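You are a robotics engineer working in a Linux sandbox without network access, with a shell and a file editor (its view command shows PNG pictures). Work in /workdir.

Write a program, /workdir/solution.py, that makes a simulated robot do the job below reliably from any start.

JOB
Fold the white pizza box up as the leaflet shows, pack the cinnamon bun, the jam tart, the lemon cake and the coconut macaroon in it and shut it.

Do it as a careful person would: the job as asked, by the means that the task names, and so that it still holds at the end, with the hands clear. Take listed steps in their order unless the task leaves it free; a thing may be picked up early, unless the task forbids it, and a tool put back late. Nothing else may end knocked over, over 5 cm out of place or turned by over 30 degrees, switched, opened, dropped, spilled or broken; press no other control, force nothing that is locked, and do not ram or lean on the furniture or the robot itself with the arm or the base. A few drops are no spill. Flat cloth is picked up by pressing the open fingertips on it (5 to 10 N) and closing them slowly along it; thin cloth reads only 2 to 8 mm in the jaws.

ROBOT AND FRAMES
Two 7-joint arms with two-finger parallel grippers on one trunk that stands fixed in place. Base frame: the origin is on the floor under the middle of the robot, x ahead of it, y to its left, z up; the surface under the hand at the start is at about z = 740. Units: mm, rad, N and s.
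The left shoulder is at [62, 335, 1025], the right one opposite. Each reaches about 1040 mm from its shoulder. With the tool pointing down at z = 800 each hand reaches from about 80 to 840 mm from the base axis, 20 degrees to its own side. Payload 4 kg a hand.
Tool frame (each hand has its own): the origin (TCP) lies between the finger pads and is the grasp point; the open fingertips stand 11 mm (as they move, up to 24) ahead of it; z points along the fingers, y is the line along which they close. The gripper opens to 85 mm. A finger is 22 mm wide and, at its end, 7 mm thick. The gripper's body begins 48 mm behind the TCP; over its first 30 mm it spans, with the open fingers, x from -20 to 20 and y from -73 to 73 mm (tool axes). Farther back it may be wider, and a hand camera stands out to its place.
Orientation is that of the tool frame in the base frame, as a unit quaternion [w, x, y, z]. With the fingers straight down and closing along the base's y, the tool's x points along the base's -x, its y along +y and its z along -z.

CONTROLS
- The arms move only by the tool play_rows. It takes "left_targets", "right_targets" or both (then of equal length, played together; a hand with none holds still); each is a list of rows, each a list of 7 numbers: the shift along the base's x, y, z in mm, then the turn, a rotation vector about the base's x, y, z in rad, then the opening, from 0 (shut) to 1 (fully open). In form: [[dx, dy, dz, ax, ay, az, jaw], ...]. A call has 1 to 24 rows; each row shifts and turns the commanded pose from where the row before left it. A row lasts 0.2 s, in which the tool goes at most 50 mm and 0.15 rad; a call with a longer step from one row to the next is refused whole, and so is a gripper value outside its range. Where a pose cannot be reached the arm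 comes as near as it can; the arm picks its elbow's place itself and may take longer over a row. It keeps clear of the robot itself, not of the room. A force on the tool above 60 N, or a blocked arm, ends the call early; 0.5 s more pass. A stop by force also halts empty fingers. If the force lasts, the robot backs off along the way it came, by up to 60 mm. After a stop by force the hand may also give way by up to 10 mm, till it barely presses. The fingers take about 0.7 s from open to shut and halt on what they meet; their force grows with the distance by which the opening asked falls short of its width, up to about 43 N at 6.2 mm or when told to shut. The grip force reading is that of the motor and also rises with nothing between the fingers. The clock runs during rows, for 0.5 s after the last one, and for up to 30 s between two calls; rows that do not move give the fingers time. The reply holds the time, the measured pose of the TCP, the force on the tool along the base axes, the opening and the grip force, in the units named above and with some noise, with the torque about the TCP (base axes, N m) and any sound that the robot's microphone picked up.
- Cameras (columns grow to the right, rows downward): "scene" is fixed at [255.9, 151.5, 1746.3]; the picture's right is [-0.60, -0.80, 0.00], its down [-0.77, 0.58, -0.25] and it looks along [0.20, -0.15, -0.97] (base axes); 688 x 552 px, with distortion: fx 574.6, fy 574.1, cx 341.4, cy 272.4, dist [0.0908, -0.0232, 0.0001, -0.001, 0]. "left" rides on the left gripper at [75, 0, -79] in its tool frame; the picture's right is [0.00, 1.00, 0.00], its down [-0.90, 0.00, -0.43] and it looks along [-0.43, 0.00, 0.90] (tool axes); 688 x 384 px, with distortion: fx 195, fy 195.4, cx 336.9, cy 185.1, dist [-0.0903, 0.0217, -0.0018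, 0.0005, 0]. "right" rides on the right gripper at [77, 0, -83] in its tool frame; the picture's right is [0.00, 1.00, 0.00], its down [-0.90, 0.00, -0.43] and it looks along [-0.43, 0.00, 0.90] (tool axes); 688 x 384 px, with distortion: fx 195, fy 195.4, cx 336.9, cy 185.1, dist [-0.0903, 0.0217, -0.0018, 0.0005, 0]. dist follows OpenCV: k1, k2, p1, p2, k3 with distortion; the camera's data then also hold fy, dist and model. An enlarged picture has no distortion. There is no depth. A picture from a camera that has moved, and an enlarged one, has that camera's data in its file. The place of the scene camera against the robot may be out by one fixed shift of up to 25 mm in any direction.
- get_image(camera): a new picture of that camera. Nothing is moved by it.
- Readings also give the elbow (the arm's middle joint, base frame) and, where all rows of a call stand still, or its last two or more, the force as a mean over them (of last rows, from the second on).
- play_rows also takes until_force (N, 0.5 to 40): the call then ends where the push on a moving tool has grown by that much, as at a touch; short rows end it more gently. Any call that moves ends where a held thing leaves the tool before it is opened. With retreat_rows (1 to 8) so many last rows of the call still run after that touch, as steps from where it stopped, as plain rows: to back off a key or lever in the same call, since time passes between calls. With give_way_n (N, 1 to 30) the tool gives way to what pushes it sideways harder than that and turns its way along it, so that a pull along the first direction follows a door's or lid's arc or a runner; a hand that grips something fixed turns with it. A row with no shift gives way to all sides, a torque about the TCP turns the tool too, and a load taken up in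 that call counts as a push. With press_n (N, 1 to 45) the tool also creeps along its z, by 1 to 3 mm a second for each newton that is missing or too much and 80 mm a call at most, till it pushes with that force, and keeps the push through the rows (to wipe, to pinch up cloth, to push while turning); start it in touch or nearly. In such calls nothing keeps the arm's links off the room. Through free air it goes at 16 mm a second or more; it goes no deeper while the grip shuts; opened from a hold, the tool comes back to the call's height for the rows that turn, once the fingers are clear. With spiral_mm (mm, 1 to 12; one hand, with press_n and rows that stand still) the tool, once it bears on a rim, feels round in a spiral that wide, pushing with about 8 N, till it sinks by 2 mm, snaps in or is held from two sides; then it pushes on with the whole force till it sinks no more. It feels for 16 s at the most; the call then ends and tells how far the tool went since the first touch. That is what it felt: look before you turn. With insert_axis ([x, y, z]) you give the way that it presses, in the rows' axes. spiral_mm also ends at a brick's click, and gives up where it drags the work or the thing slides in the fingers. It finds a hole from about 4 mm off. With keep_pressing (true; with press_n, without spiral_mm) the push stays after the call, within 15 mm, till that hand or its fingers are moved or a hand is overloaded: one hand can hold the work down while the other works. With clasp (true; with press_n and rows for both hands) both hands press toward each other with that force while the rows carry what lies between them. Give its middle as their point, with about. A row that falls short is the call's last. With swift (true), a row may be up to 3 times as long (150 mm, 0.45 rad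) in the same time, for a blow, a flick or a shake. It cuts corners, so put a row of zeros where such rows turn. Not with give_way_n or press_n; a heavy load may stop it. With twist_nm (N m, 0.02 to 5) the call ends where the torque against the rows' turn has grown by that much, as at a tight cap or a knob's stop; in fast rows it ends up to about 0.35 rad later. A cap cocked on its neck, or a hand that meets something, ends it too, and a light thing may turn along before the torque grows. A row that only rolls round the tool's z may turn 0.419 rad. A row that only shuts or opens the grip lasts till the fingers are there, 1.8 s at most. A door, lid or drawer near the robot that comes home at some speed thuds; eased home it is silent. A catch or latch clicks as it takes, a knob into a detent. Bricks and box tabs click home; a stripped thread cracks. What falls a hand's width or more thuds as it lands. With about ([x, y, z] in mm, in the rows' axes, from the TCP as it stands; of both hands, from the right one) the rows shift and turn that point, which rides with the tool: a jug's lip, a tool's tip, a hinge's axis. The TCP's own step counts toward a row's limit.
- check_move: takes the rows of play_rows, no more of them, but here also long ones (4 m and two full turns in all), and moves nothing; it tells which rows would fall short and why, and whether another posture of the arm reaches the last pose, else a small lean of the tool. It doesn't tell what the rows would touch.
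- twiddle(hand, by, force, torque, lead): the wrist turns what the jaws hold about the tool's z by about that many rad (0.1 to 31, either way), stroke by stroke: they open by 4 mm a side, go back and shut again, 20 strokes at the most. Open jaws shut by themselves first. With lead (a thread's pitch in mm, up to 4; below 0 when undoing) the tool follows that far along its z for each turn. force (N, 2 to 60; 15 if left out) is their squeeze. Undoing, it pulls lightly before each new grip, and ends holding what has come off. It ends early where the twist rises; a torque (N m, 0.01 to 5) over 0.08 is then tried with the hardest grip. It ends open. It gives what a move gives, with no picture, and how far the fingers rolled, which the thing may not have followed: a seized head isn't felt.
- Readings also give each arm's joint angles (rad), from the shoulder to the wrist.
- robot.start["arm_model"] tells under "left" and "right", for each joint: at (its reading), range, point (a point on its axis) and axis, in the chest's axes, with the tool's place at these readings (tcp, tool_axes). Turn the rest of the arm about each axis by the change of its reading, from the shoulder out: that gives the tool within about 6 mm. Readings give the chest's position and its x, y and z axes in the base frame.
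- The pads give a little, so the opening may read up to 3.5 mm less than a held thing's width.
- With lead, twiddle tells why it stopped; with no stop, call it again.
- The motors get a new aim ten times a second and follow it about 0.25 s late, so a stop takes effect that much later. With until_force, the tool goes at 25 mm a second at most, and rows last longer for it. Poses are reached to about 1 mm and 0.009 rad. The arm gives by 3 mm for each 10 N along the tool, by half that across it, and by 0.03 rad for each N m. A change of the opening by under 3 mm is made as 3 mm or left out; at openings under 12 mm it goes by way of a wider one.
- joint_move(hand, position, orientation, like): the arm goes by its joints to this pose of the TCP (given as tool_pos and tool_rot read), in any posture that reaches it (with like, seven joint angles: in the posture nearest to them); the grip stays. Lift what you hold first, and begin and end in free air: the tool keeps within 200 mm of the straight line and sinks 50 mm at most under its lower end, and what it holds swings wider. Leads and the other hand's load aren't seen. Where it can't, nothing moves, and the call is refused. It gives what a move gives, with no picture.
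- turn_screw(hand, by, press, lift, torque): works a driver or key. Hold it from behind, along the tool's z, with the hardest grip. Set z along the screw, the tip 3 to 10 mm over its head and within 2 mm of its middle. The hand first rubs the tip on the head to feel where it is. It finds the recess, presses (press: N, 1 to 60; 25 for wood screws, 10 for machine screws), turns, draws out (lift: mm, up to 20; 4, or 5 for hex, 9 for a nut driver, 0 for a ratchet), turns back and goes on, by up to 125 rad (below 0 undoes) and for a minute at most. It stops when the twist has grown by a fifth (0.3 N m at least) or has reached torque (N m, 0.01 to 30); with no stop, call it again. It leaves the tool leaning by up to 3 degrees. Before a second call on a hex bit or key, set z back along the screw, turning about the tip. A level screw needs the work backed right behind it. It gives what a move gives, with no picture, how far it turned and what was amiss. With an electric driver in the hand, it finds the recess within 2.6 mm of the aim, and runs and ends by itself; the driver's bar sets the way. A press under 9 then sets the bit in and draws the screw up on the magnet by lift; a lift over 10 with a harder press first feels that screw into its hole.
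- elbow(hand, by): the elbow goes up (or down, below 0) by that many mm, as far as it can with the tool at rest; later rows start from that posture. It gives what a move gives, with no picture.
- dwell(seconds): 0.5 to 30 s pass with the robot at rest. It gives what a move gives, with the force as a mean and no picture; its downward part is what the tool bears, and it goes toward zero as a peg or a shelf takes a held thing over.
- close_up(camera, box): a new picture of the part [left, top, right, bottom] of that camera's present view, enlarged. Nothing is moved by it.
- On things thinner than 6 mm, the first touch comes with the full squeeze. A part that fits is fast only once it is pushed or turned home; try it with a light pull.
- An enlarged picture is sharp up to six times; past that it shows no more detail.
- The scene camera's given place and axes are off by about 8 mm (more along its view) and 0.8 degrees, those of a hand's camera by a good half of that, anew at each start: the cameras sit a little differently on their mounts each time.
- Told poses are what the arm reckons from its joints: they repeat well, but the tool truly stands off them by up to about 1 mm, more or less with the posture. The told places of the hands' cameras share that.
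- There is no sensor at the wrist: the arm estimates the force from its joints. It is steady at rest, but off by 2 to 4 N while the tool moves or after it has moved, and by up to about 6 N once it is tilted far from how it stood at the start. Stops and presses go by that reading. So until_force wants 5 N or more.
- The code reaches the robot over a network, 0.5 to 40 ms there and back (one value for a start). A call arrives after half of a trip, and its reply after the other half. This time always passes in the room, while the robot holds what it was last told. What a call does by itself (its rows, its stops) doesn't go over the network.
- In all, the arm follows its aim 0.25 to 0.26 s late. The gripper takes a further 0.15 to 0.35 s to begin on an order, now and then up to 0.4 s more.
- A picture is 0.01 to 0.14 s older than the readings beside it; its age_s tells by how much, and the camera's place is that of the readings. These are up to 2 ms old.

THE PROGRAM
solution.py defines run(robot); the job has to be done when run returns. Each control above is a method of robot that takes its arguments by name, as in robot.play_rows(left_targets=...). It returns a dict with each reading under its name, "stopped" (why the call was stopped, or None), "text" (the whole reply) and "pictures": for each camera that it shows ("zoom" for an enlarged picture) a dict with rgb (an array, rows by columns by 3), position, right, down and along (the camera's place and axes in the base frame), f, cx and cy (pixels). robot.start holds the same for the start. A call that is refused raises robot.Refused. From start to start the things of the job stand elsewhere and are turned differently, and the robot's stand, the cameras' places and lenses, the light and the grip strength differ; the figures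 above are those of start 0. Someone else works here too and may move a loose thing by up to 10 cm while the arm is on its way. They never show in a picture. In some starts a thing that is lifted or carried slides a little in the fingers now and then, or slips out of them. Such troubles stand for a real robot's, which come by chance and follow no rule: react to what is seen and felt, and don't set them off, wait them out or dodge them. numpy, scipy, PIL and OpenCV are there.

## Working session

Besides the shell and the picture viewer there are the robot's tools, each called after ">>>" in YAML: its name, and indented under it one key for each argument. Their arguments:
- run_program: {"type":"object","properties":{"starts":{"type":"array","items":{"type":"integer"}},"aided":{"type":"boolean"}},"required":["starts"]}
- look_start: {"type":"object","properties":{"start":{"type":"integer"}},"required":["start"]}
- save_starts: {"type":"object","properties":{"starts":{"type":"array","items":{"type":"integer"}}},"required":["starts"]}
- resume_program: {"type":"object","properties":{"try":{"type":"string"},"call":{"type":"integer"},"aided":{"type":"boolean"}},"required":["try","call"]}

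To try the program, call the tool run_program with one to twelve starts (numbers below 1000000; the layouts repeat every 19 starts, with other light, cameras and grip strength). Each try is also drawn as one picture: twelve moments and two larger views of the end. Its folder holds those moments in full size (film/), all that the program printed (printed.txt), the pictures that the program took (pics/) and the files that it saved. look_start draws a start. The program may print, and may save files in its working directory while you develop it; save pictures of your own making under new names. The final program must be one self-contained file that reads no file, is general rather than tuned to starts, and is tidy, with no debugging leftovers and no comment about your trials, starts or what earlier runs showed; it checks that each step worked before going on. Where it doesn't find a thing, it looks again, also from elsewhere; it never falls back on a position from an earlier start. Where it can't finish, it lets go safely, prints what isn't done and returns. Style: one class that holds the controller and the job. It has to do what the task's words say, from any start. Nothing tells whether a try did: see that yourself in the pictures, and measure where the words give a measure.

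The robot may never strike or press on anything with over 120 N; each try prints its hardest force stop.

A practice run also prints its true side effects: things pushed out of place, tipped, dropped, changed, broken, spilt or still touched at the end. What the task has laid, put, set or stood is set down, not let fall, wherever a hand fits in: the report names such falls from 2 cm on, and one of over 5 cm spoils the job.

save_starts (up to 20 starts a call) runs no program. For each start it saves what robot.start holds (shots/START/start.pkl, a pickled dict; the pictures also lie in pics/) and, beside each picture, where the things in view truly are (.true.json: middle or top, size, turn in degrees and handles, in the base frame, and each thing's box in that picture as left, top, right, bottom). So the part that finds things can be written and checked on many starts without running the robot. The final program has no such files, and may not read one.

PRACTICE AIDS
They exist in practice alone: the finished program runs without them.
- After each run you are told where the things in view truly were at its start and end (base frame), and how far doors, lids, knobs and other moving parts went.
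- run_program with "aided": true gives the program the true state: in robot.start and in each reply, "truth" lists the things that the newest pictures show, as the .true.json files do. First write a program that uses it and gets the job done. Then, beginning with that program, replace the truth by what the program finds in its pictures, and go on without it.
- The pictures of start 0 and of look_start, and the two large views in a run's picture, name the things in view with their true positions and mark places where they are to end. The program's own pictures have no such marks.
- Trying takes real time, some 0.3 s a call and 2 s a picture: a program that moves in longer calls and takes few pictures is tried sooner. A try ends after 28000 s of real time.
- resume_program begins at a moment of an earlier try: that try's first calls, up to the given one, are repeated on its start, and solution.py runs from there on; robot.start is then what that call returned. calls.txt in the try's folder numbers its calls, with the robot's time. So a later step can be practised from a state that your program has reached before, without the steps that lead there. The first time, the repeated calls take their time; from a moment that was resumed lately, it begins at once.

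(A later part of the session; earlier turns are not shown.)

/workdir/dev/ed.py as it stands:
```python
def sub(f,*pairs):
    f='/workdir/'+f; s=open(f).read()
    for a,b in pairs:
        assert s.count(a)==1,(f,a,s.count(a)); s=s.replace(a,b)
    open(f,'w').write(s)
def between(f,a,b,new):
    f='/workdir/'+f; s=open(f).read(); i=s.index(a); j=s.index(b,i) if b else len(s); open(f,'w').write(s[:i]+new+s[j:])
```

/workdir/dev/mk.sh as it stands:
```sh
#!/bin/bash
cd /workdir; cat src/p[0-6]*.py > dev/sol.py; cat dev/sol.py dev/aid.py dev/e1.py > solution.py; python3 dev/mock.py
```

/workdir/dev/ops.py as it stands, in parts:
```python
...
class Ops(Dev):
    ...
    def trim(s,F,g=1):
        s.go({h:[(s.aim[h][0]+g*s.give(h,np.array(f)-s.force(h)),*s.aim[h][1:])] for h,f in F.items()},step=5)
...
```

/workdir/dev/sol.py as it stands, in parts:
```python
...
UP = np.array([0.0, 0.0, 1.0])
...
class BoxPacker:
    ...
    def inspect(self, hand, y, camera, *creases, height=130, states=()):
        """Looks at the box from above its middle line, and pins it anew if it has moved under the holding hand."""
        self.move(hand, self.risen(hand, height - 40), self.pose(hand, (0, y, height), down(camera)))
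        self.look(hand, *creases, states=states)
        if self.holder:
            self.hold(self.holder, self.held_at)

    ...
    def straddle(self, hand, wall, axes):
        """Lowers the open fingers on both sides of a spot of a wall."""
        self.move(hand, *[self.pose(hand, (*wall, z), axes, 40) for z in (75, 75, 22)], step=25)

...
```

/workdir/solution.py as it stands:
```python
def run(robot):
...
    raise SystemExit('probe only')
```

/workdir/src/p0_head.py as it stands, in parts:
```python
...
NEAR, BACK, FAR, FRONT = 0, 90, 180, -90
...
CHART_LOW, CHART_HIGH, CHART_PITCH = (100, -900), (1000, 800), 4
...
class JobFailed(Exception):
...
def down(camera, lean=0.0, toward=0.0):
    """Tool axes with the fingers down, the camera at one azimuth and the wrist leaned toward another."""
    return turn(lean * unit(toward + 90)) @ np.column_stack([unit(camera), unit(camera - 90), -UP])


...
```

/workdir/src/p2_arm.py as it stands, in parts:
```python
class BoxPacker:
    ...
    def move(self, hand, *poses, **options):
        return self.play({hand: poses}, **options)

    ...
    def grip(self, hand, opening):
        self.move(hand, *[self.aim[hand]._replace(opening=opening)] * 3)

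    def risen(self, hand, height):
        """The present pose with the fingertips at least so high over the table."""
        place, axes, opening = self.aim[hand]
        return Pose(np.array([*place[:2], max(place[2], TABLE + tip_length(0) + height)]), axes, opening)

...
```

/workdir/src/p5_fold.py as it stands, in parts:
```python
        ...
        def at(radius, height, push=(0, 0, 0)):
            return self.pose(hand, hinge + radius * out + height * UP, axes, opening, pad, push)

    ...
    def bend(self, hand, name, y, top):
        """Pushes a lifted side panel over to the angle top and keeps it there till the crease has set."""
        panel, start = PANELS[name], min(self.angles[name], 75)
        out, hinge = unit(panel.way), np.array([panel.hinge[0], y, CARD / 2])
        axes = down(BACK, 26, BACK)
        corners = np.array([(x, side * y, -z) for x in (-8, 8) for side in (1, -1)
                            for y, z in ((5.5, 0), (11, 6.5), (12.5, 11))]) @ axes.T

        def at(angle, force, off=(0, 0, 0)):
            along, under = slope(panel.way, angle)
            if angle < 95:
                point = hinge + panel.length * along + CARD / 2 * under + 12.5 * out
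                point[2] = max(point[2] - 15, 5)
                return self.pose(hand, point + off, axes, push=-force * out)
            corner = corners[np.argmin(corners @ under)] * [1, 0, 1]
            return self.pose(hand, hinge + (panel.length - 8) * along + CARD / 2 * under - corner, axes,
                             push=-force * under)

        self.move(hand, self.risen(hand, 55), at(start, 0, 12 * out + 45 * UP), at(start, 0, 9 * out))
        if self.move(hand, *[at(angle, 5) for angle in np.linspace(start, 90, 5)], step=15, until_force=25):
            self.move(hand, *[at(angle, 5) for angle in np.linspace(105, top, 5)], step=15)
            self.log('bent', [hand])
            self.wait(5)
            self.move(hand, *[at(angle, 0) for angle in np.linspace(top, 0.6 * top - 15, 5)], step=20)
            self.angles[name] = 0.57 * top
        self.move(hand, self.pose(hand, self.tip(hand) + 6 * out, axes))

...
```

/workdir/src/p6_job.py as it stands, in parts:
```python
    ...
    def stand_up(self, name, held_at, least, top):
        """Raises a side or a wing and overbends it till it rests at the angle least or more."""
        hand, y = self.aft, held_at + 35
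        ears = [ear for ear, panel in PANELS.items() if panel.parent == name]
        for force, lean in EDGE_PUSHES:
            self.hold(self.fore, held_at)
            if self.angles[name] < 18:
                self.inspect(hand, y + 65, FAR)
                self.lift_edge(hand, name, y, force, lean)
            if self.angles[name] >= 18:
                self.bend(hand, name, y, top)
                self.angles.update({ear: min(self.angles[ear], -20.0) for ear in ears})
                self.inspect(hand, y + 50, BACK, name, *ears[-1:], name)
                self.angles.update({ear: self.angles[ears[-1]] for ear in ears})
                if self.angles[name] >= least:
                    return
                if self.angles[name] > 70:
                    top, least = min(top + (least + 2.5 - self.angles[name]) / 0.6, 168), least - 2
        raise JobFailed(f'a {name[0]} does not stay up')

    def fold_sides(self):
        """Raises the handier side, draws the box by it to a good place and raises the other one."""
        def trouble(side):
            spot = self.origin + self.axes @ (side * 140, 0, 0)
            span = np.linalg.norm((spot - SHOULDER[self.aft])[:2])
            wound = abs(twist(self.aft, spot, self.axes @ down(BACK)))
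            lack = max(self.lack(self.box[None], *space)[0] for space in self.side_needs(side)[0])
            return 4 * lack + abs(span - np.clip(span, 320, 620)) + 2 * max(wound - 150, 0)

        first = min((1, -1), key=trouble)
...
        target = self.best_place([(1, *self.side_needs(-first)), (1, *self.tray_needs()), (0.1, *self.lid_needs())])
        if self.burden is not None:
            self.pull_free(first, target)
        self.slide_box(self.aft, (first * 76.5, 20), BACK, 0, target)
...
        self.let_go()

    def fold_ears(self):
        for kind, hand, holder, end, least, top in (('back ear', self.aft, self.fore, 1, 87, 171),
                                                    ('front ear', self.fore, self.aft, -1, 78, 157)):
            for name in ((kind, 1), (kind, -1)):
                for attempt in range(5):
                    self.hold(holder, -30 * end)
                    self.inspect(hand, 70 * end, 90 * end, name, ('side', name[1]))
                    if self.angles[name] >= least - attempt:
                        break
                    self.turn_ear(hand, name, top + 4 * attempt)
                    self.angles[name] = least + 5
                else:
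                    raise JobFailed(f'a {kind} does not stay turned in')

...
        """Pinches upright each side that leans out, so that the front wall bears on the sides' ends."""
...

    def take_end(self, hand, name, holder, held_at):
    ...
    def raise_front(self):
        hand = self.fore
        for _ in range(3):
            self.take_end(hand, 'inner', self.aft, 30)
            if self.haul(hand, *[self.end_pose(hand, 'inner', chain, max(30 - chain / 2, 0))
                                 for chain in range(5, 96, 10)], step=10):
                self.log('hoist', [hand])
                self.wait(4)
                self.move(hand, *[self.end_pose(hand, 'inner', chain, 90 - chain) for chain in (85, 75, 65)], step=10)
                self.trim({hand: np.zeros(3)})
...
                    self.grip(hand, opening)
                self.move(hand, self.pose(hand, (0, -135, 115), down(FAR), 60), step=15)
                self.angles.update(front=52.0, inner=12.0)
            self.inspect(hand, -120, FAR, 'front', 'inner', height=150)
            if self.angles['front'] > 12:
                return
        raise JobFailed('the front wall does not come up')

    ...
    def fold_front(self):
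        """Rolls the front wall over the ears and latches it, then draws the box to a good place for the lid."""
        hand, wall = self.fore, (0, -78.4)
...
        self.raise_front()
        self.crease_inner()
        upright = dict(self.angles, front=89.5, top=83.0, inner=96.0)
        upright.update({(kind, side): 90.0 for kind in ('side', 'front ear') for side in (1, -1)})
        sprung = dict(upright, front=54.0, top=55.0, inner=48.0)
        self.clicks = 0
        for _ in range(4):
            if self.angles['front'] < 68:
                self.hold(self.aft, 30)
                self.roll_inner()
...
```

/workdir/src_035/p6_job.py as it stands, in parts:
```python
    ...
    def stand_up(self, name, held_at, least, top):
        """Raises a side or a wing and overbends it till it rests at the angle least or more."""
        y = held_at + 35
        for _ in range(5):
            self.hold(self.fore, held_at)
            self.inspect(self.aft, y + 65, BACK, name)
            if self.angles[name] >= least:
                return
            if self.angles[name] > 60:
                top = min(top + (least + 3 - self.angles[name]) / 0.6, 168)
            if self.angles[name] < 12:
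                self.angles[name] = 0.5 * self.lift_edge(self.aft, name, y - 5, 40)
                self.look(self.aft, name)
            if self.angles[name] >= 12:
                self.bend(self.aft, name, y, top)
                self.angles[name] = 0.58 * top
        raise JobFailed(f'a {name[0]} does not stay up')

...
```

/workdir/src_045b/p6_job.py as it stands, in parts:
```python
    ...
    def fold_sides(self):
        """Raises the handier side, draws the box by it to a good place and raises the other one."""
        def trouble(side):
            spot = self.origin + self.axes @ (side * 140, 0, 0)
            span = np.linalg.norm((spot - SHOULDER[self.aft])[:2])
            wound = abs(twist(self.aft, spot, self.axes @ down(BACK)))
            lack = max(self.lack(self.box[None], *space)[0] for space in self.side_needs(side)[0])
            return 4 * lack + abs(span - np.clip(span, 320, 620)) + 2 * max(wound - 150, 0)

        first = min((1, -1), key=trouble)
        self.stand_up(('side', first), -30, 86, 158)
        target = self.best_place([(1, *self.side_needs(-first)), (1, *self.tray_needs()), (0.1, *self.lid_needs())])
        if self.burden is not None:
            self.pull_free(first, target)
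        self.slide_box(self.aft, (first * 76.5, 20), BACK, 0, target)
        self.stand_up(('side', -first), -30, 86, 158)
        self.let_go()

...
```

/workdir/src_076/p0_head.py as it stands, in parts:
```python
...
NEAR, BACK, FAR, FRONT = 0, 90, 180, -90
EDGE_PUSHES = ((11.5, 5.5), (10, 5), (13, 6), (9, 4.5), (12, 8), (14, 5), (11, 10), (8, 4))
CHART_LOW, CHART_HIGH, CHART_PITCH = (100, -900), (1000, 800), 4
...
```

>>> resume_program:
  try: "076_start1004"
  call: 194

```text
start 1004: the program crashed; ended at 346 s after 3 calls; force stops 1, the hardest at 60 N; side effects: cake box is still touched; picture: runs/080_start1004/film.png
truly, at the start (base frame, mm): white pizza box middle [328.0, -187.0, 741.0], turned -154.0 degrees; cinnamon bun middle [423.0, 121.0, 759.0], turned 115.0 degrees; white pizza box inside top [328.0, -188.0, 743.0], turned -154.0 degrees; jam tart middle [387.0, 197.0, 759.0], turned -165.0 degrees; lemon cake middle [347.0, 85.0, 760.0], turned -85.0 degrees; coconut macaroon middle [311.0, 161.0, 761.0], turned -5.0 degrees; white pizza box left lid wing middle [501.0, -337.0, 741.0], turned to 0.0 degrees (shut 90.0, open 0.0); white pizza box lid middle [418.0, -373.0, 741.0], turned to 0.0 degrees (shut 90.0, open 0.0); white pizza box left back ear middle [465.0, -238.0, 741.0], turned to 0.0 degrees (shut 90.0, open 0.0); white pizza box lid flap middle [460.0, -460.0, 741.0], turned to 0.0 degrees (shut 90.0, open 0.0); white pizza box back wall middle [374.0, -282.0, 741.0], turned to -0.0 degrees (shut 90.0, open 0.0); white pizza box right lid wing middle [337.0, -416.0, 741.0], turned to 0.0 degrees (shut 90.0, open 0.0); small cake board middle [367.0, 141.0, 744.0], turned -65.0 degrees; white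 pizza box left side middle [419.0, -143.0, 741.0], turned to -0.0 degrees (shut 90.0, open 0.0); white pizza box right back ear middle [283.0, -326.0, 741.0], turned to 0.0 degrees (shut 90.0, open 0.0); small red t-shirt middle [673.0, -551.0, 772.0], its own corners (two of the hem, then the upper outer ends) [[594.0, -555.0, 741.0], [666.0, -547.0, 741.0], [722.0, -649.0, 741.0], [618.0, -474.0, 741.0]], the middle of its top edge [757.0, -573.0, 745.0], 20% lying open
truly, at the end (base frame, mm): white pizza box middle [419.0, -158.0, 741.0], turned -176.0 degrees; cinnamon bun middle [423.0, 121.0, 759.0], turned 115.0 degrees; white pizza box inside top [420.0, -160.0, 743.0], turned -176.0 degrees; jam tart middle [387.0, 197.0, 759.0], turned -165.0 degrees; lemon cake middle [347.0, 85.0, 760.0], turned -85.0 degrees; coconut macaroon middle [311.0, 161.0, 761.0], turned -5.0 degrees; white pizza box inner wall middle [409.0, -28.0, 805.0], turned to 3.9 degrees (shut 90.0, open 0.0); white pizza box wall top middle [411.0, -43.0, 782.0], turned to 5.3 degrees (shut 90.0, open 0.0); white pizza box left back ear middle [475.0, -230.0, 767.0], turned to 95.6 degrees (shut 90.0, open 0.0); white pizza box right back ear middle [374.0, -240.0, 768.0], turned to 90.6 degrees (shut 90.0, open 0.0); white pizza box front wall middle [412.0, -61.0, 760.0], turned to 49.3 degrees (shut 90.0, open 0.0); white pizza box back wall middle [428.0, -264.0, 741.0], turned to 0.0 degrees (shut 90.0, open 0.0); white pizza box right front ear middle [364.0, -83.0, 769.0], turned to 88.5 degrees (shut 90.0, open 0.0); white pizza box left front ear middle [461.0, -74.0, 767.0], turned to 86.1 degrees (shut 90.0, open 0.0); white pizza box left side middle [497.0, -152.0,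 766.0], turned to 87.7 degrees (shut 90.0, open 0.0); white pizza box right side middle [341.0, -164.0, 766.0], turned to 84.9 degrees (shut 90.0, open 0.0)
truly, parts that move: white pizza box left lid wing turns from 90 (shut) to 0 (open) degrees: 0 at the start, 0 to 0 on the way, 0 at the end; white pizza box lid turns from 90 (shut) to 0 (open) degrees: 0 at the start, 0 to 0 on the way, -0 at the end; white pizza box left back ear turns from 90 (shut) to 0 (open) degrees: 0 at the start, -73.2 to 163.7 on the way, 95.6 at the end; white pizza box lid flap turns from 90 (shut) to 0 (open) degrees: 0 at the start, 0 to 0 on the way, 0 at the end; white pizza box back wall turns from 90 (shut) to 0 (open) degrees: -0 at the start, -0 to 3.5 on the way, 0 at the end; white pizza box right lid wing turns from 90 (shut) to 0 (open) degrees: 0 at the start, 0 to 0 on the way, 0 at the end; white pizza box left side turns from 90 (shut) to 0 (open) degrees: -0 at the start, -0 to 159.2 on the way, 87.7 at the end; white pizza box right back ear turns from 90 (shut) to 0 (open) degrees: 0 at the start, -43.8 to 155.7 on the way, 90.6 at the end
start 342.6 [409.4, -39.1, 823.2] [1.3, -2.1, -8.4] 3.3 24.8 | [423.1, -198.4, 769.5] [-2.8, -0.2, 39.4] None
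dwell 343.6 [409.4, -39.1, 823.0] [0.8, -2.3, -8.7] 3.3 24.7 | [423.1, -198.4, 769.4] [-2.8, -0.1, 39.5] None
60 344.6 [409.9, -39.5, 821.6] [-0.5, 0.6, 0.1] 54.3 0.1 | [423.2, -198.9, 769.0] [-0.9, -2.8, 5.2] stopped in row 1 (right hand): the force on the tool passed its limit at 60 N (the readings are from after the stop); the commanded pose is now the measured one
60 345.7 [409.8, -39.5, 820.5] [-0.5, 0.7, 0.5] 60.5 0.0 | [423.2, -198.9, 769.0] [-0.9, -2.5, 4.9] None
probe only
```

```bash
cd /workdir && cp dev/final_077.py solution.py && wc -l solution.py
```

```text
1446 solution.py
```

```bash
cd /workdir && python3 - <<'E'
import sys; sys.path.insert(0,'dev')
from ed import *
sub('src/p6_job.py',
("min(top + (least + 3 - self.angles[name]) / 0.6, 168)","min(top + (least + 2.5 - self.angles[name]) / 0.6, 168)"),
("self.stand_up(('side', first), -30, 86, 158)","self.stand_up(('side', first), -30, 88, 158)"),
("self.stand_up(('side', -first), -30, 86, 158)","self.stand_up(('side', -first), -30, 88, 158)"),
("""                    raise JobFailed(f'a {kind} does not stay turned in')
""","""                    raise JobFailed(f'a {kind} does not stay turned in')

    def square_sides(self):
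        \"\"\"Pinches upright each side that leans out, so that the front wall bears on the sides' ends.\"\"\"
        for side in (1, -1, 1, -1):
            if self.angles['side', side] < 88:
                self.straddle(self.fore, (side * 76.5, -25), down(FRONT, 20, FRONT))
                self.grip(self.fore, 0)
                self.log('squared')
                self.grip(self.fore, 40)
                self.inspect(self.fore, -70, FRONT, ('side', side))
"""),
("""                self.trim({hand: np.zeros(3)})
                self.grip(hand, 60)
""","""                self.trim({hand: np.zeros(3)})
                for opening in (6, 12, 60):
                    self.grip(hand, opening)
"""),
("""        hand, wall = self.fore, (0, -78.4)
        self.raise_front()
""","""        hand, wall = self.fore, (0, -78.4)
        self.square_sides()
        self.raise_front()
"""))
sub('src/p0_head.py',("EDGE_PUSHES = ((11.5","EDGE_PUSHES = 2 * ((11.5"))
E
cat > solution.py <<'E'
def run(robot):
    print(robot.start['text'])
    raise SystemExit('probe only')
E
```

```text
(no output)
```

>>> resume_program:
  try: "076_start1006"
  call: 308

```text
start 1006: the program crashed; ended at 524 s after 0 calls; force stops 1, the hardest at 60 N; side effects: cake box lid is still touched; picture: runs/081_start1006/film.png
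truly, at the start (base frame, mm): white pizza box middle [382.0, -202.0, 741.0], turned 11.0 degrees; cinnamon bun middle [509.0, 250.0, 759.0], turned 133.0 degrees; white pizza box inside top [382.0, -201.0, 743.0], turned 11.0 degrees; jam tart middle [452.0, 312.0, 759.0], turned -147.0 degrees; lemon cake middle [448.0, 193.0, 760.0], turned -67.0 degrees; coconut macaroon middle [390.0, 254.0, 761.0], turned 13.0 degrees; white pizza box right back ear middle [461.0, -79.0, 741.0], turned to 0.0 degrees (shut 90.0, open 0.0); white pizza box right lid wing middle [431.0, 22.0, 741.0], turned to 0.0 degrees (shut 90.0, open 0.0); white pizza box back wall middle [362.0, -98.0, 741.0], turned to -0.0 degrees (shut 90.0, open 0.0); small cake board middle [450.0, 252.0, 744.0], turned -47.0 degrees; white pizza box lid middle [342.0, 1.0, 741.0], turned to 0.0 degrees (shut 90.0, open 0.0); white pizza box right side middle [481.0, -183.0, 741.0], turned to -0.0 degrees (shut 90.0, open 0.0); white pizza box lid flap middle [323.0, 95.0, 741.0], turned to 0.0 degrees (shut 90.0, open 0.0); white pizza box left lid wing middle [252.0, -14.0, 741.0], turned to 0.0 degrees (shut 90.0, open 0.0); white pizza box left back ear middle [263.0, -118.0, 741.0], turned to 0.0 degrees (shut 90.0, open 0.0); white pizza box right front ear middle [502.0, -288.0, 741.0], turned to -0.0 degrees (shut 90.0, open 0.0)
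truly, at the end (base frame, mm): white pizza box middle [422.0, -222.0, 745.0], turned -3.0 degrees; cinnamon bun middle [509.0, 250.0, 759.0], turned 133.0 degrees; white pizza box inside top [422.0, -220.0, 746.0], turned -3.0 degrees; jam tart middle [452.0, 312.0, 759.0], turned -147.0 degrees; lemon cake middle [448.0, 193.0, 760.0], turned -67.0 degrees; coconut macaroon middle [390.0, 254.0, 761.0], turned 13.0 degrees; white pizza box left lid wing middle [342.0, -8.0, 749.0], turned to 22.2 degrees (shut 90.0, open 0.0); white pizza box lid middle [431.0, -15.0, 741.0], turned to -0.0 degrees (shut 90.0, open 0.0); white pizza box back wall middle [427.0, -116.0, 741.0], turned to 2.2 degrees (shut 90.0, open 0.0); white pizza box right back ear middle [474.0, -145.0, 765.0], turned to 90.1 degrees (shut 90.0, open 0.0); white pizza box left back ear middle [376.0, -145.0, 766.0], turned to 99.5 degrees (shut 90.0, open 0.0); white pizza box right lid wing middle [522.0, -16.0, 742.0], turned to 0.1 degrees (shut 90.0, open 0.0); white pizza box lid flap middle [435.0, 71.0, 759.0], turned to 62.5 degrees (shut 90.0, open 0.0); white pizza box left side middle [346.0, -218.0, 769.0], turned to 90.6 degrees (shut 90.0, open 0.0); white pizza box right side middle [498.0, -224.0, 769.0], turned to 91.2 degrees (shut 90.0, open 0.0); white pizza box inner wall middle [419.0, -295.0, 773.0], turned to 94.4 degrees (shut 90.0, open 0.0)
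truly, parts that move: white pizza box right back ear turns from 90 (shut) to 0 (open) degrees: 0 at the start, -73.6 to 158.7 on the way, 90.1 at the end; white pizza box right lid wing turns from 90 (shut) to 0 (open) degrees: 0 at the start, 0 to 0.1 on the way, 0.1 at the end; white pizza box back wall turns from 90 (shut) to 0 (open) degrees: -0 at the start, -0.7 to 84.4 on the way, 2.2 at the end; white pizza box lid turns from 90 (shut) to 0 (open) degrees: 0 at the start, -1.1 to 0.1 on the way, -0 at the end; white pizza box right side turns from 90 (shut) to 0 (open) degrees: -0 at the start, -0 to 159.4 on the way, 91.2 at the end; white pizza box lid flap turns from 90 (shut) to 0 (open) degrees: 0 at the start, -2.1 to 110.5 on the way, 62.5 at the end; white pizza box left lid wing turns from 90 (shut) to 0 (open) degrees: 0 at the start, 0 to 52.3 on the way, 22.2 at the end; white pizza box left back ear turns from 90 (shut) to 0 (open) degrees: 0 at the start, -72.7 to 170.1 on the way, 99.5 at the end
time_s: 524.2
left_tool_pos: [298.1, -2.3, 766.5]
left_tool_rot: [0.156, 0.706, 0.671, -0.162]
left_force: [-0.2, -0.3, 1.6]
left_ft_torque: [-0.09, -0.18, -0.18]
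left_opening: 0.0
left_finger_force: 0.5
left_joint angles: [0.278, 0.761, -0.545, 2.288, 0.063, -0.098, -2.225]
left_elbow: [338.9, 256.9, 1332.0]
right_tool_pos: [427.0, -61.8, 768.5]
right_tool_rot: [0.161, -0.677, 0.704, 0.142]
right_force: [-1.0, -0.2, 0.2]
right_ft_torque: [0.12, 0.08, 0.0]
right_opening: 0.0
right_finger_force: 32.9
right_joint angles: [0.459, 0.709, 0.127, 2.084, -1.286, 0.492, -0.778]
right_elbow: [307.9, -213.0, 1344.1]
left joints allow a turn about the tool's z of: [6.283, -2.269]
chest position: [-0.1, 0.0, 1024.8]
chest axes: [[1.0, 0.0, 0.0001], [0.0, 1.0, 0.0], [-0.0001, 0.0, 1.0]]
stops so far: 1, the hardest at 60 N
stopped in row 7 (left hand): the force on the tool passed its limit at 60 N (the readings are from after the stop); the commanded pose is now the measured one
probe only
```

```bash
cd /workdir && cp dev/final_077.py solution.py && sed -n '/def close_lid/,$p' src/p6_job.py
```

```text
    def close_lid(self, tuck):
        """One hand swings the lid over and presses it home while the other tucks the flap in, so deep."""
        fore, aft = self.fore, self.aft

        def finger(y, z, lean):
            return self.pose(fore, (0, y, z), down(FRONT, lean, FRONT), pad=(-11, 0, 0))

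        def astride(gap, lean=None, opening=None):
            along, under = slope(FRONT, gap)
            point = (0, 81.6, 50.5) + 70 * along - CARD / 2 * under
            _, y, z = point - (0, 84, 27)
            axes = down(FAR, azimuth_of((-y, z)) if lean is None else lean, BACK)
            opening = min(85, np.hypot(y, z)) if opening is None else opening
            return self.pose(aft, point, axes, opening, (0, -np.sign(axes[1, 1]) * opening / 2, 0))

        self.move(fore, finger(-105, 90, 35), finger(-105, 38, 35), finger(-83, 38, 35), step=25)
        self.move(aft, *[self.pose(aft, (0, 300, z), down(FAR, 20, BACK)) for z in (230, 110)])
        self.move(aft, *[self.lid_pose(*stage) for stage in (
            (35, 0, 140), (45, 5, 135), (55, 8, 125), (70, 5, 120), (80, 5, 120), (90, 5, 120), (90, 15, 115))],
            step=20)
        if self.move(aft, *[self.lid_pose(90, *stage) for stage in ((30, 100), (45, 85), (66, 72))], until_force=20):
            self.log('push')
            self.move(aft, *[astride(24, 20, opening) for opening in np.linspace(0, 85, 12)], astride(24), step=10)
            self.move(fore, finger(-110, 38, 35), finger(-112, 72, 8), step=15)
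            self.move(fore, finger(-95, 70, 8), finger(-82, 63, 8), finger(tuck - 82, 57, 8), step=5)
            self.log('tuck')
            entered = self.move(aft, astride(18), astride(11), step=4, until_force=20)
            self.log('in')
            self.move(fore, finger(-100, 60, 8), finger(-150, 90, 8), step=15)
            if entered:
                self.move(aft, astride(5), astride(0), step=4, until_force=20)
                self.log('down', [aft])
                self.wait(6)
        here = self.aim[aft]
        self.move(aft, *[here._replace(place=here.place + self.axes @ away)
                         for away in ((0, 10, 5), (0, 60, 80), (0, 160, 150))], step=12)
        self.retire(aft)

    def shut(self):
        self.retire(self.aft)
        self.inspect(self.fore, -60, FAR, 'back')
        for tuck in (15, 19, 17):
            self.close_lid(tuck)
            states = [dict(self.angles, back=back, lid=lid, flap=flap)
                      for back, lid, flap in ((88.0, 92.0, 88.0), (85.0, 75.0, 70.0), (55.0, 50.0, 64.0))]
            self.wait(10)
            self.inspect(self.fore, -110, FAR, 'lid', 'back', height=170, states=states)
            if abs(self.angles['back'] + self.angles['lid'] - 180) < 5:
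                self.retire(self.fore)
                self.log('end', [])
                return
        raise JobFailed('the lid does not stay shut')

    # ---------------------------------------------------------------- the job

    def back_out(self):
        """Lets go of everything and lifts both hands."""
        self.let_go()
        for hand in SHOULDER:
            if self.holds(hand):
                self.grip(hand, min(self.state[hand + '_opening'] + 25, 85))
        self.play({hand: [self.risen(hand, 240)] for hand in SHOULDER}, step=20)

    def work(self):
        steps = {'find the blank': self.survey, 'raise the sides': self.fold_sides, 'turn the ears in': self.fold_ears,
                 'latch the front wall': self.fold_front, 'crease the back wall and the flap': self.fold_back,
                 'fold the wings and raise the lid': self.fold_lid, 'pack the pastries': self.pack_all,
                 'shut the box': self.shut}
        for number, step in enumerate(steps.values()):
            try:
                step()
            except (JobFailed, self.robot.Refused) as trouble:
                self.back_out()
                print(f'Stopped: {trouble}. Not done: {", ".join(list(steps)[number:])}.')
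                return
        print('The box is folded, packed and shut.')


def run(robot):
    BoxPacker(robot).work()
```

```bash
cd /workdir && grep -n "square_sides\|EDGE_PUSHES =" src/*.py && python3 - <<'E'
import sys; sys.path.insert(0,'dev')
from ed import *
sub('src/p5_fold.py',
("point[2] = max(point[2] - 15, 5)","point[2] = max(point[2] - 15, 6.5)"),
("""        self.move(hand, self.risen(hand, 55), at(start, 0, 12 * out + 45 * UP), at(start, 0, 9 * out))
""","""        self.move(hand, self.risen(hand, 55), at(start, 0, 12 * out + 45 * UP),
                  *[at(start, 0, 9 * out + rise * UP) for rise in (12, 4, 0)])
"""))
E
bash dev/mk.sh | tail -3
```

```text
src/p0_head.py:25:EDGE_PUSHES = 2 * ((11.5, 5.5), (10, 5), (13, 6), (9, 4.5), (12, 8), (14, 5), (11, 10), (8, 4))
src/p6_job.py:76:    def square_sides(self):
src/p6_job.py:208:        self.square_sides()
real 14 sim 915.9000000000017 683 164
```

>>> run_program:
  starts: [1007,1016,1015,1003,1006,84]
  aided: true

```text
start 1007: the program ran to its end; ended at 884 s after 515 calls; force stops 0; side effects: none; picture: runs/082_start1007/film.png
truly, at the start (base frame, mm): white pizza box middle [530.0, -80.0, 741.0], turned 164.0 degrees; cinnamon bun middle [423.0, 157.0, 759.0], turned 9.0 degrees; white pizza box inside top [529.0, -82.0, 743.0], turned 164.0 degrees; jam tart middle [506.0, 170.0, 759.0], turned 89.0 degrees; lemon cake middle [410.0, 240.0, 760.0], turned 169.0 degrees; coconut macaroon middle [492.0, 253.0, 761.0], turned -111.0 degrees; small cake board middle [458.0, 205.0, 744.0], turned -171.0 degrees; white pizza box right side middle [432.0, -53.0, 741.0], turned to -0.0 degrees (shut 90.0, open 0.0); white pizza box right back ear middle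 [404.0, -155.0, 741.0], turned to 0.0 degrees (shut 90.0, open 0.0); white pizza box right front ear middle [462.0, 50.0, 741.0], turned to -0.0 degrees (shut 90.0, open 0.0); white pizza box back wall middle [501.0, -183.0, 741.0], turned to -0.0 degrees (shut 90.0, open 0.0); white pizza box front wall middle [558.0, 22.0, 741.0], turned to -0.0 degrees (shut 90.0, open 0.0); white pizza box inner wall middle [573.0, 75.0, 741.0], turned to 0.0 degrees (shut 90.0, open 0.0); white pizza box wall top middle [566.0, 49.0, 741.0], turned to -0.0 degrees (shut 90.0, open 0.0); white pizza box right lid wing middle [385.0, -258.0, 741.0], turned to 0.0 degrees (shut 90.0, open 0.0); white pizza box lid middle [473.0, -280.0, 741.0], turned to 0.0 degrees (shut 90.0, open 0.0)
truly, at the end (base frame, mm): white pizza box middle [505.0, -56.0, 741.0], turned -178.0 degrees; cinnamon bun middle [534.0, -85.0, 753.0], turned 10.0 degrees; white pizza box inside top [505.0, -57.0, 743.0], turned -178.0 degrees; jam tart middle [476.0, -30.0, 753.0], turned 91.0 degrees; lemon cake middle [478.0, -84.0, 754.0], turned 170.0 degrees; coconut macaroon middle [530.0, -29.0, 755.0], turned -111.0 degrees; small cake board middle [458.0, 205.0, 744.0], turned -171.0 degrees; white pizza box right back ear middle [459.0, -135.0, 765.0], turned to 91.3 degrees (shut 90.0, open 0.0); white pizza box back wall middle [508.0, -138.0, 766.0], turned to 87.7 degrees (shut 90.0, open 0.0)
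truly, parts that move: white pizza box right side turns from 90 (shut) to 0 (open) degrees: -0 at the start, -0 to 160.1 on the way, 91.4 at the end; white pizza box right back ear turns from 90 (shut) to 0 (open) degrees: 0 at the start, -76.1 to 163.3 on the way, 91.3 at the end; white pizza box right front ear turns from 90 (shut) to 0 (open) degrees: -0 at the start, -76.2 to 150.7 on the way, 89.6 at the end; white pizza box back wall turns from 90 (shut) to 0 (open) degrees: -0 at the start, -0.5 to 90.6 on the way, 87.7 at the end; white pizza box front wall turns from 90 (shut) to 0 (open) degrees: -0 at the start, -0 to 91.1 on the way, 89.4 at the end; white pizza box inner wall turns from 90 (shut) to 0 (open) degrees: 0 at the start, 0 to 109.7 on the way, 94.9 at the end; white pizza box wall top turns from 90 (shut) to 0 (open) degrees: -0 at the start, -1.7 to 98.1 on the way, 84.2 at the end; white pizza box right lid wing turns from 90 (shut) to 0 (open) degrees: 0 at the start, 0 to 163.1 on the way, 95.3 at the end

start 1016: the program ran to its end; ended at 895 s after 521 calls; force stops 0; side effects: none; picture: runs/082_start1016/film.png
truly, at the start (base frame, mm): white pizza box middle [399.0, -257.0, 741.0], turned 161.0 degrees; cinnamon bun middle [447.0, 43.0, 759.0], turned 69.0 degrees; white pizza box inside top [399.0, -259.0, 743.0], turned 161.0 degrees; jam tart middle [477.0, 122.0, 759.0], turned 149.0 degrees; lemon cake middle [368.0, 74.0, 760.0], turned -131.0 degrees; coconut macaroon middle [399.0, 152.0, 761.0], turned -51.0 degrees; white pizza box left side middle [495.0, -290.0, 741.0], turned to -0.0 degrees (shut 90.0, open 0.0); white pizza box left back ear middle [460.0, -390.0, 741.0], turned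 to 0.0 degrees (shut 90.0, open 0.0); small cake board middle [423.0, 98.0, 744.0], turned -111.0 degrees; white pizza box back wall middle [364.0, -357.0, 741.0], turned to -0.0 degrees (shut 90.0, open 0.0); white pizza box left front ear middle [530.0, -189.0, 741.0], turned to -0.0 degrees (shut 90.0, open 0.0); white pizza box left lid wing middle [416.0, -486.0, 741.0], turned to 0.0 degrees (shut 90.0, open 0.0); white pizza box front wall middle [434.0, -157.0, 741.0], turned to -0.0 degrees (shut 90.0, open 0.0); white pizza box lid middle [331.0, -453.0, 741.0], turned to 0.0 degrees (shut 90.0, open 0.0); white pizza box right side middle [304.0, -224.0, 741.0], turned to -0.0 degrees (shut 90.0, open 0.0); white pizza box wall top middle [443.0, -130.0, 741.0], turned to -0.0 degrees (shut 90.0, open 0.0)
truly, at the end (base frame, mm): white pizza box middle [446.0, -227.0, 741.0], turned -176.0 degrees; cinnamon bun middle [476.0, -254.0, 753.0], turned 69.0 degrees; white pizza box inside top [446.0, -228.0, 743.0], turned -176.0 degrees; jam tart middle [417.0, -202.0, 753.0], turned 150.0 degrees; lemon cake middle [419.0, -257.0, 754.0], turned -131.0 degrees; coconut macaroon middle [467.0, -197.0, 755.0], turned -52.0 degrees; white pizza box right back ear middle [403.0, -308.0, 766.0], turned to 90.4 degrees (shut 90.0, open 0.0); white pizza box back wall middle [452.0, -309.0, 766.0], turned to 87.5 degrees (shut 90.0, open 0.0); white pizza box left back ear middle [501.0, -301.0, 766.0], turned to 89.9 degrees (shut 90.0, open 0.0); white pizza box lid middle [447.0, -234.0, 789.0], turned to 93.2 degrees (shut 90.0, open 0.0); white pizza box right lid wing middle [375.0, -236.0, 770.0], turned to 90.3 degrees (shut 90.0, open 0.0); white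 pizza box right side middle [370.0, -232.0, 766.0], turned to 90.4 degrees (shut 90.0, open 0.0); white pizza box left lid wing middle [516.0, -226.0, 771.0], turned to 97.9 degrees (shut 90.0, open 0.0); white pizza box left side middle [523.0, -221.0, 766.0], turned to 90.2 degrees (shut 90.0, open 0.0); white pizza box wall top middle [441.0, -148.0, 791.0], turned to 87.3 degrees (shut 90.0, open 0.0); white pizza box lid flap middle [441.0, -157.0, 768.0], turned to 86.5 degrees (shut 90.0, open 0.0)
truly, parts that move: white pizza box left side turns from 90 (shut) to 0 (open) degrees: -0 at the start, -0 to 160.2 on the way, 90.2 at the end; white pizza box left back ear turns from 90 (shut) to 0 (open) degrees: 0 at the start, -76.3 to 160.8 on the way, 89.9 at the end; white pizza box back wall turns from 90 (shut) to 0 (open) degrees: -0 at the start, -0.4 to 90.5 on the way, 87.5 at the end; white pizza box left front ear turns from 90 (shut) to 0 (open) degrees: -0 at the start, -76.3 to 147.6 on the way, 89.6 at the end; white pizza box left lid wing turns from 90 (shut) to 0 (open) degrees: 0 at the start, 0 to 167.8 on the way, 97.9 at the end; white pizza box front wall turns from 90 (shut) to 0 (open) degrees: -0 at the start, -0 to 91.2 on the way, 89.4 at the end; white pizza box lid turns from 90 (shut) to 0 (open) degrees: 0 at the start, -1.5 to 93.2 on the way, 93.2 at the end; white pizza box right side turns from 90 (shut) to 0 (open) degrees: -0 at the start, -0 to 160.4 on the way, 90.4 at the end

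start 1015: the program ran to its end; ended at 915 s after 551 calls; force stops 0; side effects: none; picture: runs/082_start1015/film.png
truly, at the start (base frame, mm): white pizza box middle [619.0, -272.0, 741.0], turned 158.0 degrees; cinnamon bun middle [530.0, 26.0, 759.0], turned 48.0 degrees; white pizza box inside top [619.0, -274.0, 743.0], turned 158.0 degrees; jam tart middle [587.0, 88.0, 759.0], turned 128.0 degrees; lemon cake middle [468.0, 82.0, 760.0], turned -152.0 degrees; coconut macaroon middle [524.0, 144.0, 761.0], turned -72.0 degrees; white pizza box right back ear middle [487.0, -333.0, 741.0], turned to 0.0 degrees (shut 90.0, open 0.0); white pizza box back wall middle [580.0, -371.0, 741.0], turned to -0.0 degrees (shut 90.0, open 0.0); small cake board middle [527.0, 85.0, 744.0], turned -132.0 degrees; white pizza box right side middle [525.0, -235.0, 741.0], turned to -0.0 degrees (shut 90.0, open 0.0); white pizza box right lid wing middle [457.0, -434.0, 741.0], turned to 0.0 degrees (shut 90.0, open 0.0); white pizza box lid middle [543.0, -465.0, 741.0], turned to 0.0 degrees (shut 90.0, open 0.0); white pizza box left back ear middle [674.0, -408.0, 741.0], turned to 0.0 degrees (shut 90.0, open 0.0); white pizza box left side middle [714.0, -309.0, 741.0], turned to -0.0 degrees (shut 90.0, open 0.0); white pizza box left lid wing middle [626.0, -501.0, 741.0], turned to 0.0 degrees (shut 90.0, open 0.0); white pizza box right front ear middle [565.0, -135.0, 741.0], turned to -0.0 degrees (shut 90.0, open 0.0)
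truly, at the end (base frame, mm): white pizza box middle [507.0, -145.0, 741.0], turned -170.0 degrees; cinnamon bun middle [540.0, -171.0, 753.0], turned 46.0 degrees; white pizza box inside top [508.0, -147.0, 743.0], turned -170.0 degrees; jam tart middle [475.0, -126.0, 753.0], turned 129.0 degrees; lemon cake middle [486.0, -180.0, 754.0], turned -151.0 degrees; coconut macaroon middle [530.0, -117.0, 755.0], turned -73.0 degrees; white pizza box right back ear middle [471.0, -230.0, 766.0], turned to 90.7 degrees (shut 90.0, open 0.0); white pizza box back wall middle [521.0, -227.0, 766.0], turned to 87.5 degrees (shut 90.0, open 0.0); white pizza box left back ear middle [568.0, -214.0, 766.0], turned to 90.8 degrees (shut 90.0, open 0.0); white pizza box right lid wing middle [439.0, -161.0, 773.0], turned to 95.8 degrees (shut 90.0, open 0.0); white pizza box right side middle [431.0, -158.0, 766.0], turned to 89.1 degrees (shut 90.0, open 0.0); white pizza box lid middle [508.0, -152.0, 792.0], turned to 91.7 degrees (shut 90.0, open 0.0)
truly, parts that move: white pizza box right back ear turns from 90 (shut) to 0 (open) degrees: 0 at the start, -27.9 to 162.6 on the way, 90.7 at the end; white pizza box back wall turns from 90 (shut) to 0 (open) degrees: -0 at the start, -1.4 to 90.7 on the way, 87.5 at the end; white pizza box right side turns from 90 (shut) to 0 (open) degrees: -0 at the start, -0 to 146.7 on the way, 89.1 at the end; white pizza box right lid wing turns from 90 (shut) to 0 (open) degrees: 0 at the start, 0 to 163.9 on the way, 95.8 at the end; white pizza box lid turns from 90 (shut) to 0 (open) degrees: 0 at the start, -1.4 to 91.7 on the way, 91.7 at the end; white pizza box left back ear turns from 90 (shut) to 0 (open) degrees: 0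 at the start, -74.6 to 163 on the way, 90.8 at the end; white pizza box left side turns from 90 (shut) to 0 (open) degrees: -0 at the start, -0 to 159.7 on the way, 90.1 at the end; white pizza box left lid wing turns from 90 (shut) to 0 (open) degrees: 0 at the start, 0 to 168.1 on the way, 98.2 at the end

start 1003: the program ran to its end; ended at 981 s after 582 calls; force stops 0; side effects: none; picture: runs/082_start1003/film.png
truly, at the start (base frame, mm): white pizza box middle [619.0, -294.0, 742.0], turned -160.0 degrees; cinnamon bun middle [533.0, -10.0, 759.0], turned 90.0 degrees; white pizza box inside top [619.0, -295.0, 743.0], turned -160.0 degrees; jam tart middle [533.0, 74.0, 759.0], turned 170.0 degrees; lemon cake middle [449.0, -11.0, 760.0], turned -110.0 degrees; coconut macaroon middle [449.0, 73.0, 761.0], turned -30.0 degrees; white pizza box right side middle [524.0, -328.0, 742.0], turned to 0.0 degrees (shut 90.0, open 0.0); white pizza box right front ear middle [487.0, -227.0, 742.0], turned to -0.0 degrees (shut 90.0, open 0.0); white pizza box front wall middle [583.0, -194.0, 742.0], turned to -0.0 degrees (shut 90.0, open 0.0); white pizza box right back ear middle [560.0, -427.0, 742.0], turned to 0.0 degrees (shut 90.0, open 0.0); white pizza box wall top middle [573.0, -167.0, 742.0], turned to 0.0 degrees (shut 90.0, open 0.0); white pizza box back wall middle [655.0, -393.0, 742.0], turned to 0.2 degrees (shut 90.0, open 0.0); white pizza box inner wall middle [564.0, -141.0, 742.0], turned to 0.0 degrees (shut 90.0, open 0.0); white pizza box left side middle [714.0, -259.0, 742.0], turned to 0.0 degrees (shut 90.0, open 0.0); white pizza box left front ear middle [677.0, -158.0, 742.0], turned to -0.0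 degrees (shut 90.0, open 0.0); white pizza box left back ear middle [750.0, -359.0, 741.0], turned to 0.0 degrees (shut 90.0, open 0.0)
truly, at the end (base frame, mm): white pizza box middle [478.0, -188.0, 741.0], turned -175.0 degrees; cinnamon bun middle [507.0, -218.0, 753.0], turned 91.0 degrees; white pizza box inside top [478.0, -189.0, 743.0], turned -175.0 degrees; jam tart middle [448.0, -166.0, 753.0], turned 171.0 degrees; lemon cake middle [454.0, -220.0, 754.0], turned -111.0 degrees; coconut macaroon middle [504.0, -158.0, 755.0], turned -28.0 degrees; white pizza box right back ear middle [436.0, -267.0, 766.0], turned to 96.8 degrees (shut 90.0, open 0.0); white pizza box back wall middle [485.0, -270.0, 766.0], turned to 88.4 degrees (shut 90.0, open 0.0); white pizza box left back ear middle [533.0, -258.0, 766.0], turned to 97.2 degrees (shut 90.0, open 0.0); white pizza box lid middle [478.0, -194.0, 787.0], turned to 94.1 degrees (shut 90.0, open 0.0); white pizza box right lid wing middle [409.0, -198.0, 768.0], turned to 97.5 degrees (shut 90.0, open 0.0); white pizza box right side middle [402.0, -195.0, 766.0], turned to 90.6 degrees (shut 90.0, open 0.0); white pizza box left lid wing middle [547.0, -185.0, 768.0], turned to 99.7 degrees (shut 90.0, open 0.0); white pizza box left side middle [554.0, -181.0, 766.0], turned to 90.9 degrees (shut 90.0, open 0.0); white pizza box wall top middle [470.0, -110.0, 791.0], turned to 83.2 degrees (shut 90.0, open 0.0)
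truly, parts that move: white pizza box right side turns from 90 (shut) to 0 (open) degrees: 0 at the start, 0 to 160.4 on the way, 90.6 at the end; white pizza box right front ear turns from 90 (shut) to 0 (open) degrees: -0 at the start, -77 to 146.9 on the way, 89.6 at the end; white pizza box front wall turns from 90 (shut) to 0 (open) degrees: -0 at the start, -0 to 91 on the way, 89.5 at the end; white pizza box right back ear turns from 90 (shut) to 0 (open) degrees: 0 at the start, -77 to 170.9 on the way, 96.8 at the end; white pizza box wall top turns from 90 (shut) to 0 (open) degrees: 0 at the start, 0 to 98.7 on the way, 83.2 at the end; white pizza box back wall turns from 90 (shut) to 0 (open) degrees: 0.2 at the start, -0.8 to 90.8 on the way, 88.4 at the end; white pizza box inner wall turns from 90 (shut) to 0 (open) degrees: 0 at the start, -6.3 to 109.7 on the way, 95.9 at the end; white pizza box left side turns from 90 (shut) to 0 (open) degrees: 0 at the start, 0 to 159.5 on the way, 90.9 at the end

start 1006: the program ran to its end; ended at 896 s after 514 calls; force stops 0; side effects: none; picture: runs/082_start1006/film.png
truly, at the start (base frame, mm): white pizza box middle [382.0, -202.0, 741.0], turned 11.0 degrees; cinnamon bun middle [509.0, 250.0, 759.0], turned 133.0 degrees; white pizza box inside top [382.0, -201.0, 743.0], turned 11.0 degrees; jam tart middle [452.0, 312.0, 759.0], turned -147.0 degrees; lemon cake middle [448.0, 193.0, 760.0], turned -67.0 degrees; coconut macaroon middle [390.0, 254.0, 761.0], turned 13.0 degrees; white pizza box right back ear middle [461.0, -79.0, 741.0], turned to 0.0 degrees (shut 90.0, open 0.0); white pizza box right lid wing middle [431.0, 22.0, 741.0], turned to 0.0 degrees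 (shut 90.0, open 0.0); white pizza box back wall middle [362.0, -98.0, 741.0], turned to -0.0 degrees (shut 90.0, open 0.0); small cake board middle [450.0, 252.0, 744.0], turned -47.0 degrees; white pizza box lid middle [342.0, 1.0, 741.0], turned to 0.0 degrees (shut 90.0, open 0.0); white pizza box right side middle [481.0, -183.0, 741.0], turned to -0.0 degrees (shut 90.0, open 0.0); white pizza box lid flap middle [323.0, 95.0, 741.0], turned to 0.0 degrees (shut 90.0, open 0.0); white pizza box left lid wing middle [252.0, -14.0, 741.0], turned to 0.0 degrees (shut 90.0, open 0.0); white pizza box left back ear middle [263.0, -118.0, 741.0], turned to 0.0 degrees (shut 90.0, open 0.0); white pizza box right front ear middle [502.0, -288.0, 741.0], turned to -0.0 degrees (shut 90.0, open 0.0)
truly, at the end (base frame, mm): white pizza box middle [419.0, -218.0, 741.0], turned -1.0 degrees; cinnamon bun middle [447.0, -188.0, 753.0], turned 134.0 degrees; white pizza box inside top [419.0, -216.0, 743.0], turned -1.0 degrees; jam tart middle [389.0, -243.0, 753.0], turned -147.0 degrees; lemon cake middle [390.0, -188.0, 754.0], turned -66.0 degrees; coconut macaroon middle [448.0, -246.0, 755.0], turned 13.0 degrees; white pizza box wall top middle [417.0, -296.0, 791.0], turned to 85.3 degrees (shut 90.0, open 0.0); white pizza box front wall middle [417.0, -299.0, 766.0], turned to 89.4 degrees (shut 90.0, open 0.0); white pizza box lid flap middle [417.0, -288.0, 773.0], turned to 87.8 degrees (shut 90.0, open 0.0); white pizza box inner wall middle [417.0, -292.0, 767.0], turned to 93.8 degrees (shut 90.0, open 0.0); white pizza box lid middle [419.0, -210.0, 792.0], turned to 91.8 degrees (shut 90.0, open 0.0); small cake board middle [450.0, 252.0, 744.0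], turned -47.0 degrees; white pizza box left lid wing middle [349.0, -213.0, 773.0], turned to 95.6 degrees (shut 90.0, open 0.0); white pizza box left side middle [342.0, -216.0, 766.0], turned to 90.0 degrees (shut 90.0, open 0.0); white pizza box right lid wing middle [488.0, -215.0, 773.0], turned to 97.2 degrees (shut 90.0, open 0.0); white pizza box right side middle [495.0, -219.0, 766.0], turned to 90.4 degrees (shut 90.0, open 0.0)
truly, parts that move: white pizza box right back ear turns from 90 (shut) to 0 (open) degrees: 0 at the start, -73 to 160.7 on the way, 89.9 at the end; white pizza box right lid wing turns from 90 (shut) to 0 (open) degrees: 0 at the start, 0 to 166.1 on the way, 97.2 at the end; white pizza box back wall turns from 90 (shut) to 0 (open) degrees: -0 at the start, -0.5 to 90.5 on the way, 87.4 at the end; white pizza box lid turns from 90 (shut) to 0 (open) degrees: 0 at the start, -1.5 to 91.8 on the way, 91.8 at the end; white pizza box right side turns from 90 (shut) to 0 (open) degrees: -0 at the start, -0 to 159.2 on the way, 90.4 at the end; white pizza box lid flap turns from 90 (shut) to 0 (open) degrees: 0 at the start, -1.9 to 110.2 on the way, 87.8 at the end; white pizza box left lid wing turns from 90 (shut) to 0 (open) degrees: 0 at the start, 0 to 163.4 on the way, 95.6 at the end; white pizza box left back ear turns from 90 (shut) to 0 (open) degrees: 0 at the start, -74.7 to 158.9 on the way, 89.9 at the end

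start 84: the program ran to its end; ended at 924 s after 547 calls; force stops 0; side effects: none; picture: runs/082_start84/film.png
truly, at the start (base frame, mm): white pizza box middle [619.0, -272.0, 741.0], turned 158.0 degrees; cinnamon bun middle [530.0, 26.0, 759.0], turned 48.0 degrees; white pizza box inside top [619.0, -274.0, 743.0], turned 158.0 degrees; jam tart middle [587.0, 88.0, 759.0], turned 128.0 degrees; lemon cake middle [468.0, 82.0, 760.0], turned -152.0 degrees; coconut macaroon middle [524.0, 144.0, 761.0], turned -72.0 degrees; white pizza box right back ear middle [487.0, -333.0, 741.0], turned to 0.0 degrees (shut 90.0, open 0.0); white pizza box right side middle [525.0, -235.0, 741.0], turned to -0.0 degrees (shut 90.0, open 0.0); small cake board middle [527.0, 85.0, 744.0], turned -132.0 degrees; white pizza box back wall middle [580.0, -371.0, 741.0], turned to -0.0 degrees (shut 90.0, open 0.0); white pizza box right lid wing middle [457.0, -434.0, 741.0], turned to 0.0 degrees (shut 90.0, open 0.0); white pizza box right front ear middle [565.0, -135.0, 741.0], turned to -0.0 degrees (shut 90.0, open 0.0); white pizza box lid middle [543.0, -465.0, 741.0], turned to 0.0 degrees (shut 90.0, open 0.0); white pizza box front wall middle [659.0, -173.0, 741.0], turned to -0.0 degrees (shut 90.0, open 0.0); white pizza box wall top middle [669.0, -147.0, 741.0], turned to -0.0 degrees (shut 90.0, open 0.0); white pizza box left back ear middle [674.0, -408.0, 741.0], turned to 0.0 degrees (shut 90.0, open 0.0)
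truly, at the end (base frame, mm): white pizza box middle [510.0, -139.0, 741.0], turned -171.0 degrees; cinnamon bun middle [542.0, -165.0, 753.0], turned 47.0 degrees; white pizza box inside top [511.0, -141.0, 743.0], turned -171.0 degrees; jam tart middle [479.0, -118.0, 753.0], turned 129.0 degrees; lemon cake middle [488.0, -173.0, 754.0], turned -152.0 degrees; coconut macaroon middle [532.0, -109.0, 755.0], turned -72.0 degrees; white pizza box right back ear middle [474.0, -224.0, 766.0], turned to 89.5 degrees (shut 90.0, open 0.0); white pizza box back wall middle [524.0, -220.0, 766.0], turned to 88.3 degrees (shut 90.0, open 0.0); white pizza box left back ear middle [571.0, -208.0, 766.0], turned to 90.5 degrees (shut 90.0, open 0.0); white pizza box right lid wing middle [441.0, -153.0, 775.0], turned to 93.9 degrees (shut 90.0, open 0.0); white pizza box right side middle [434.0, -151.0, 766.0], turned to 89.0 degrees (shut 90.0, open 0.0); white pizza box lid middle [511.0, -145.0, 793.0], turned to 89.5 degrees (shut 90.0, open 0.0)
truly, parts that move: white pizza box right back ear turns from 90 (shut) to 0 (open) degrees: 0 at the start, -17.5 to 158.7 on the way, 89.5 at the end; white pizza box right side turns from 90 (shut) to 0 (open) degrees: -0 at the start, -0 to 142.5 on the way, 89 at the end; white pizza box back wall turns from 90 (shut) to 0 (open) degrees: -0 at the start, -0.2 to 90.5 on the way, 88.3 at the end; white pizza box right lid wing turns from 90 (shut) to 0 (open) degrees: 0 at the start, 0 to 160.7 on the way, 93.9 at the end; white pizza box right front ear turns from 90 (shut) to 0 (open) degrees: -0 at the start, -17.5 to 150.7 on the way, 89.6 at the end; white pizza box lid turns from 90 (shut) to 0 (open) degrees: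 0 at the start, -1.4 to 89.5 on the way, 89.5 at the end; white pizza box front wall turns from 90 (shut) to 0 (open) degrees: -0 at the start, -0.3 to 92.3 on the way, 89.5 at the end; white pizza box wall top turns from 90 (shut) to 0 (open) degrees: -0 at the start, -3.3 to 98.1 on the way, 82.6 at the end
```

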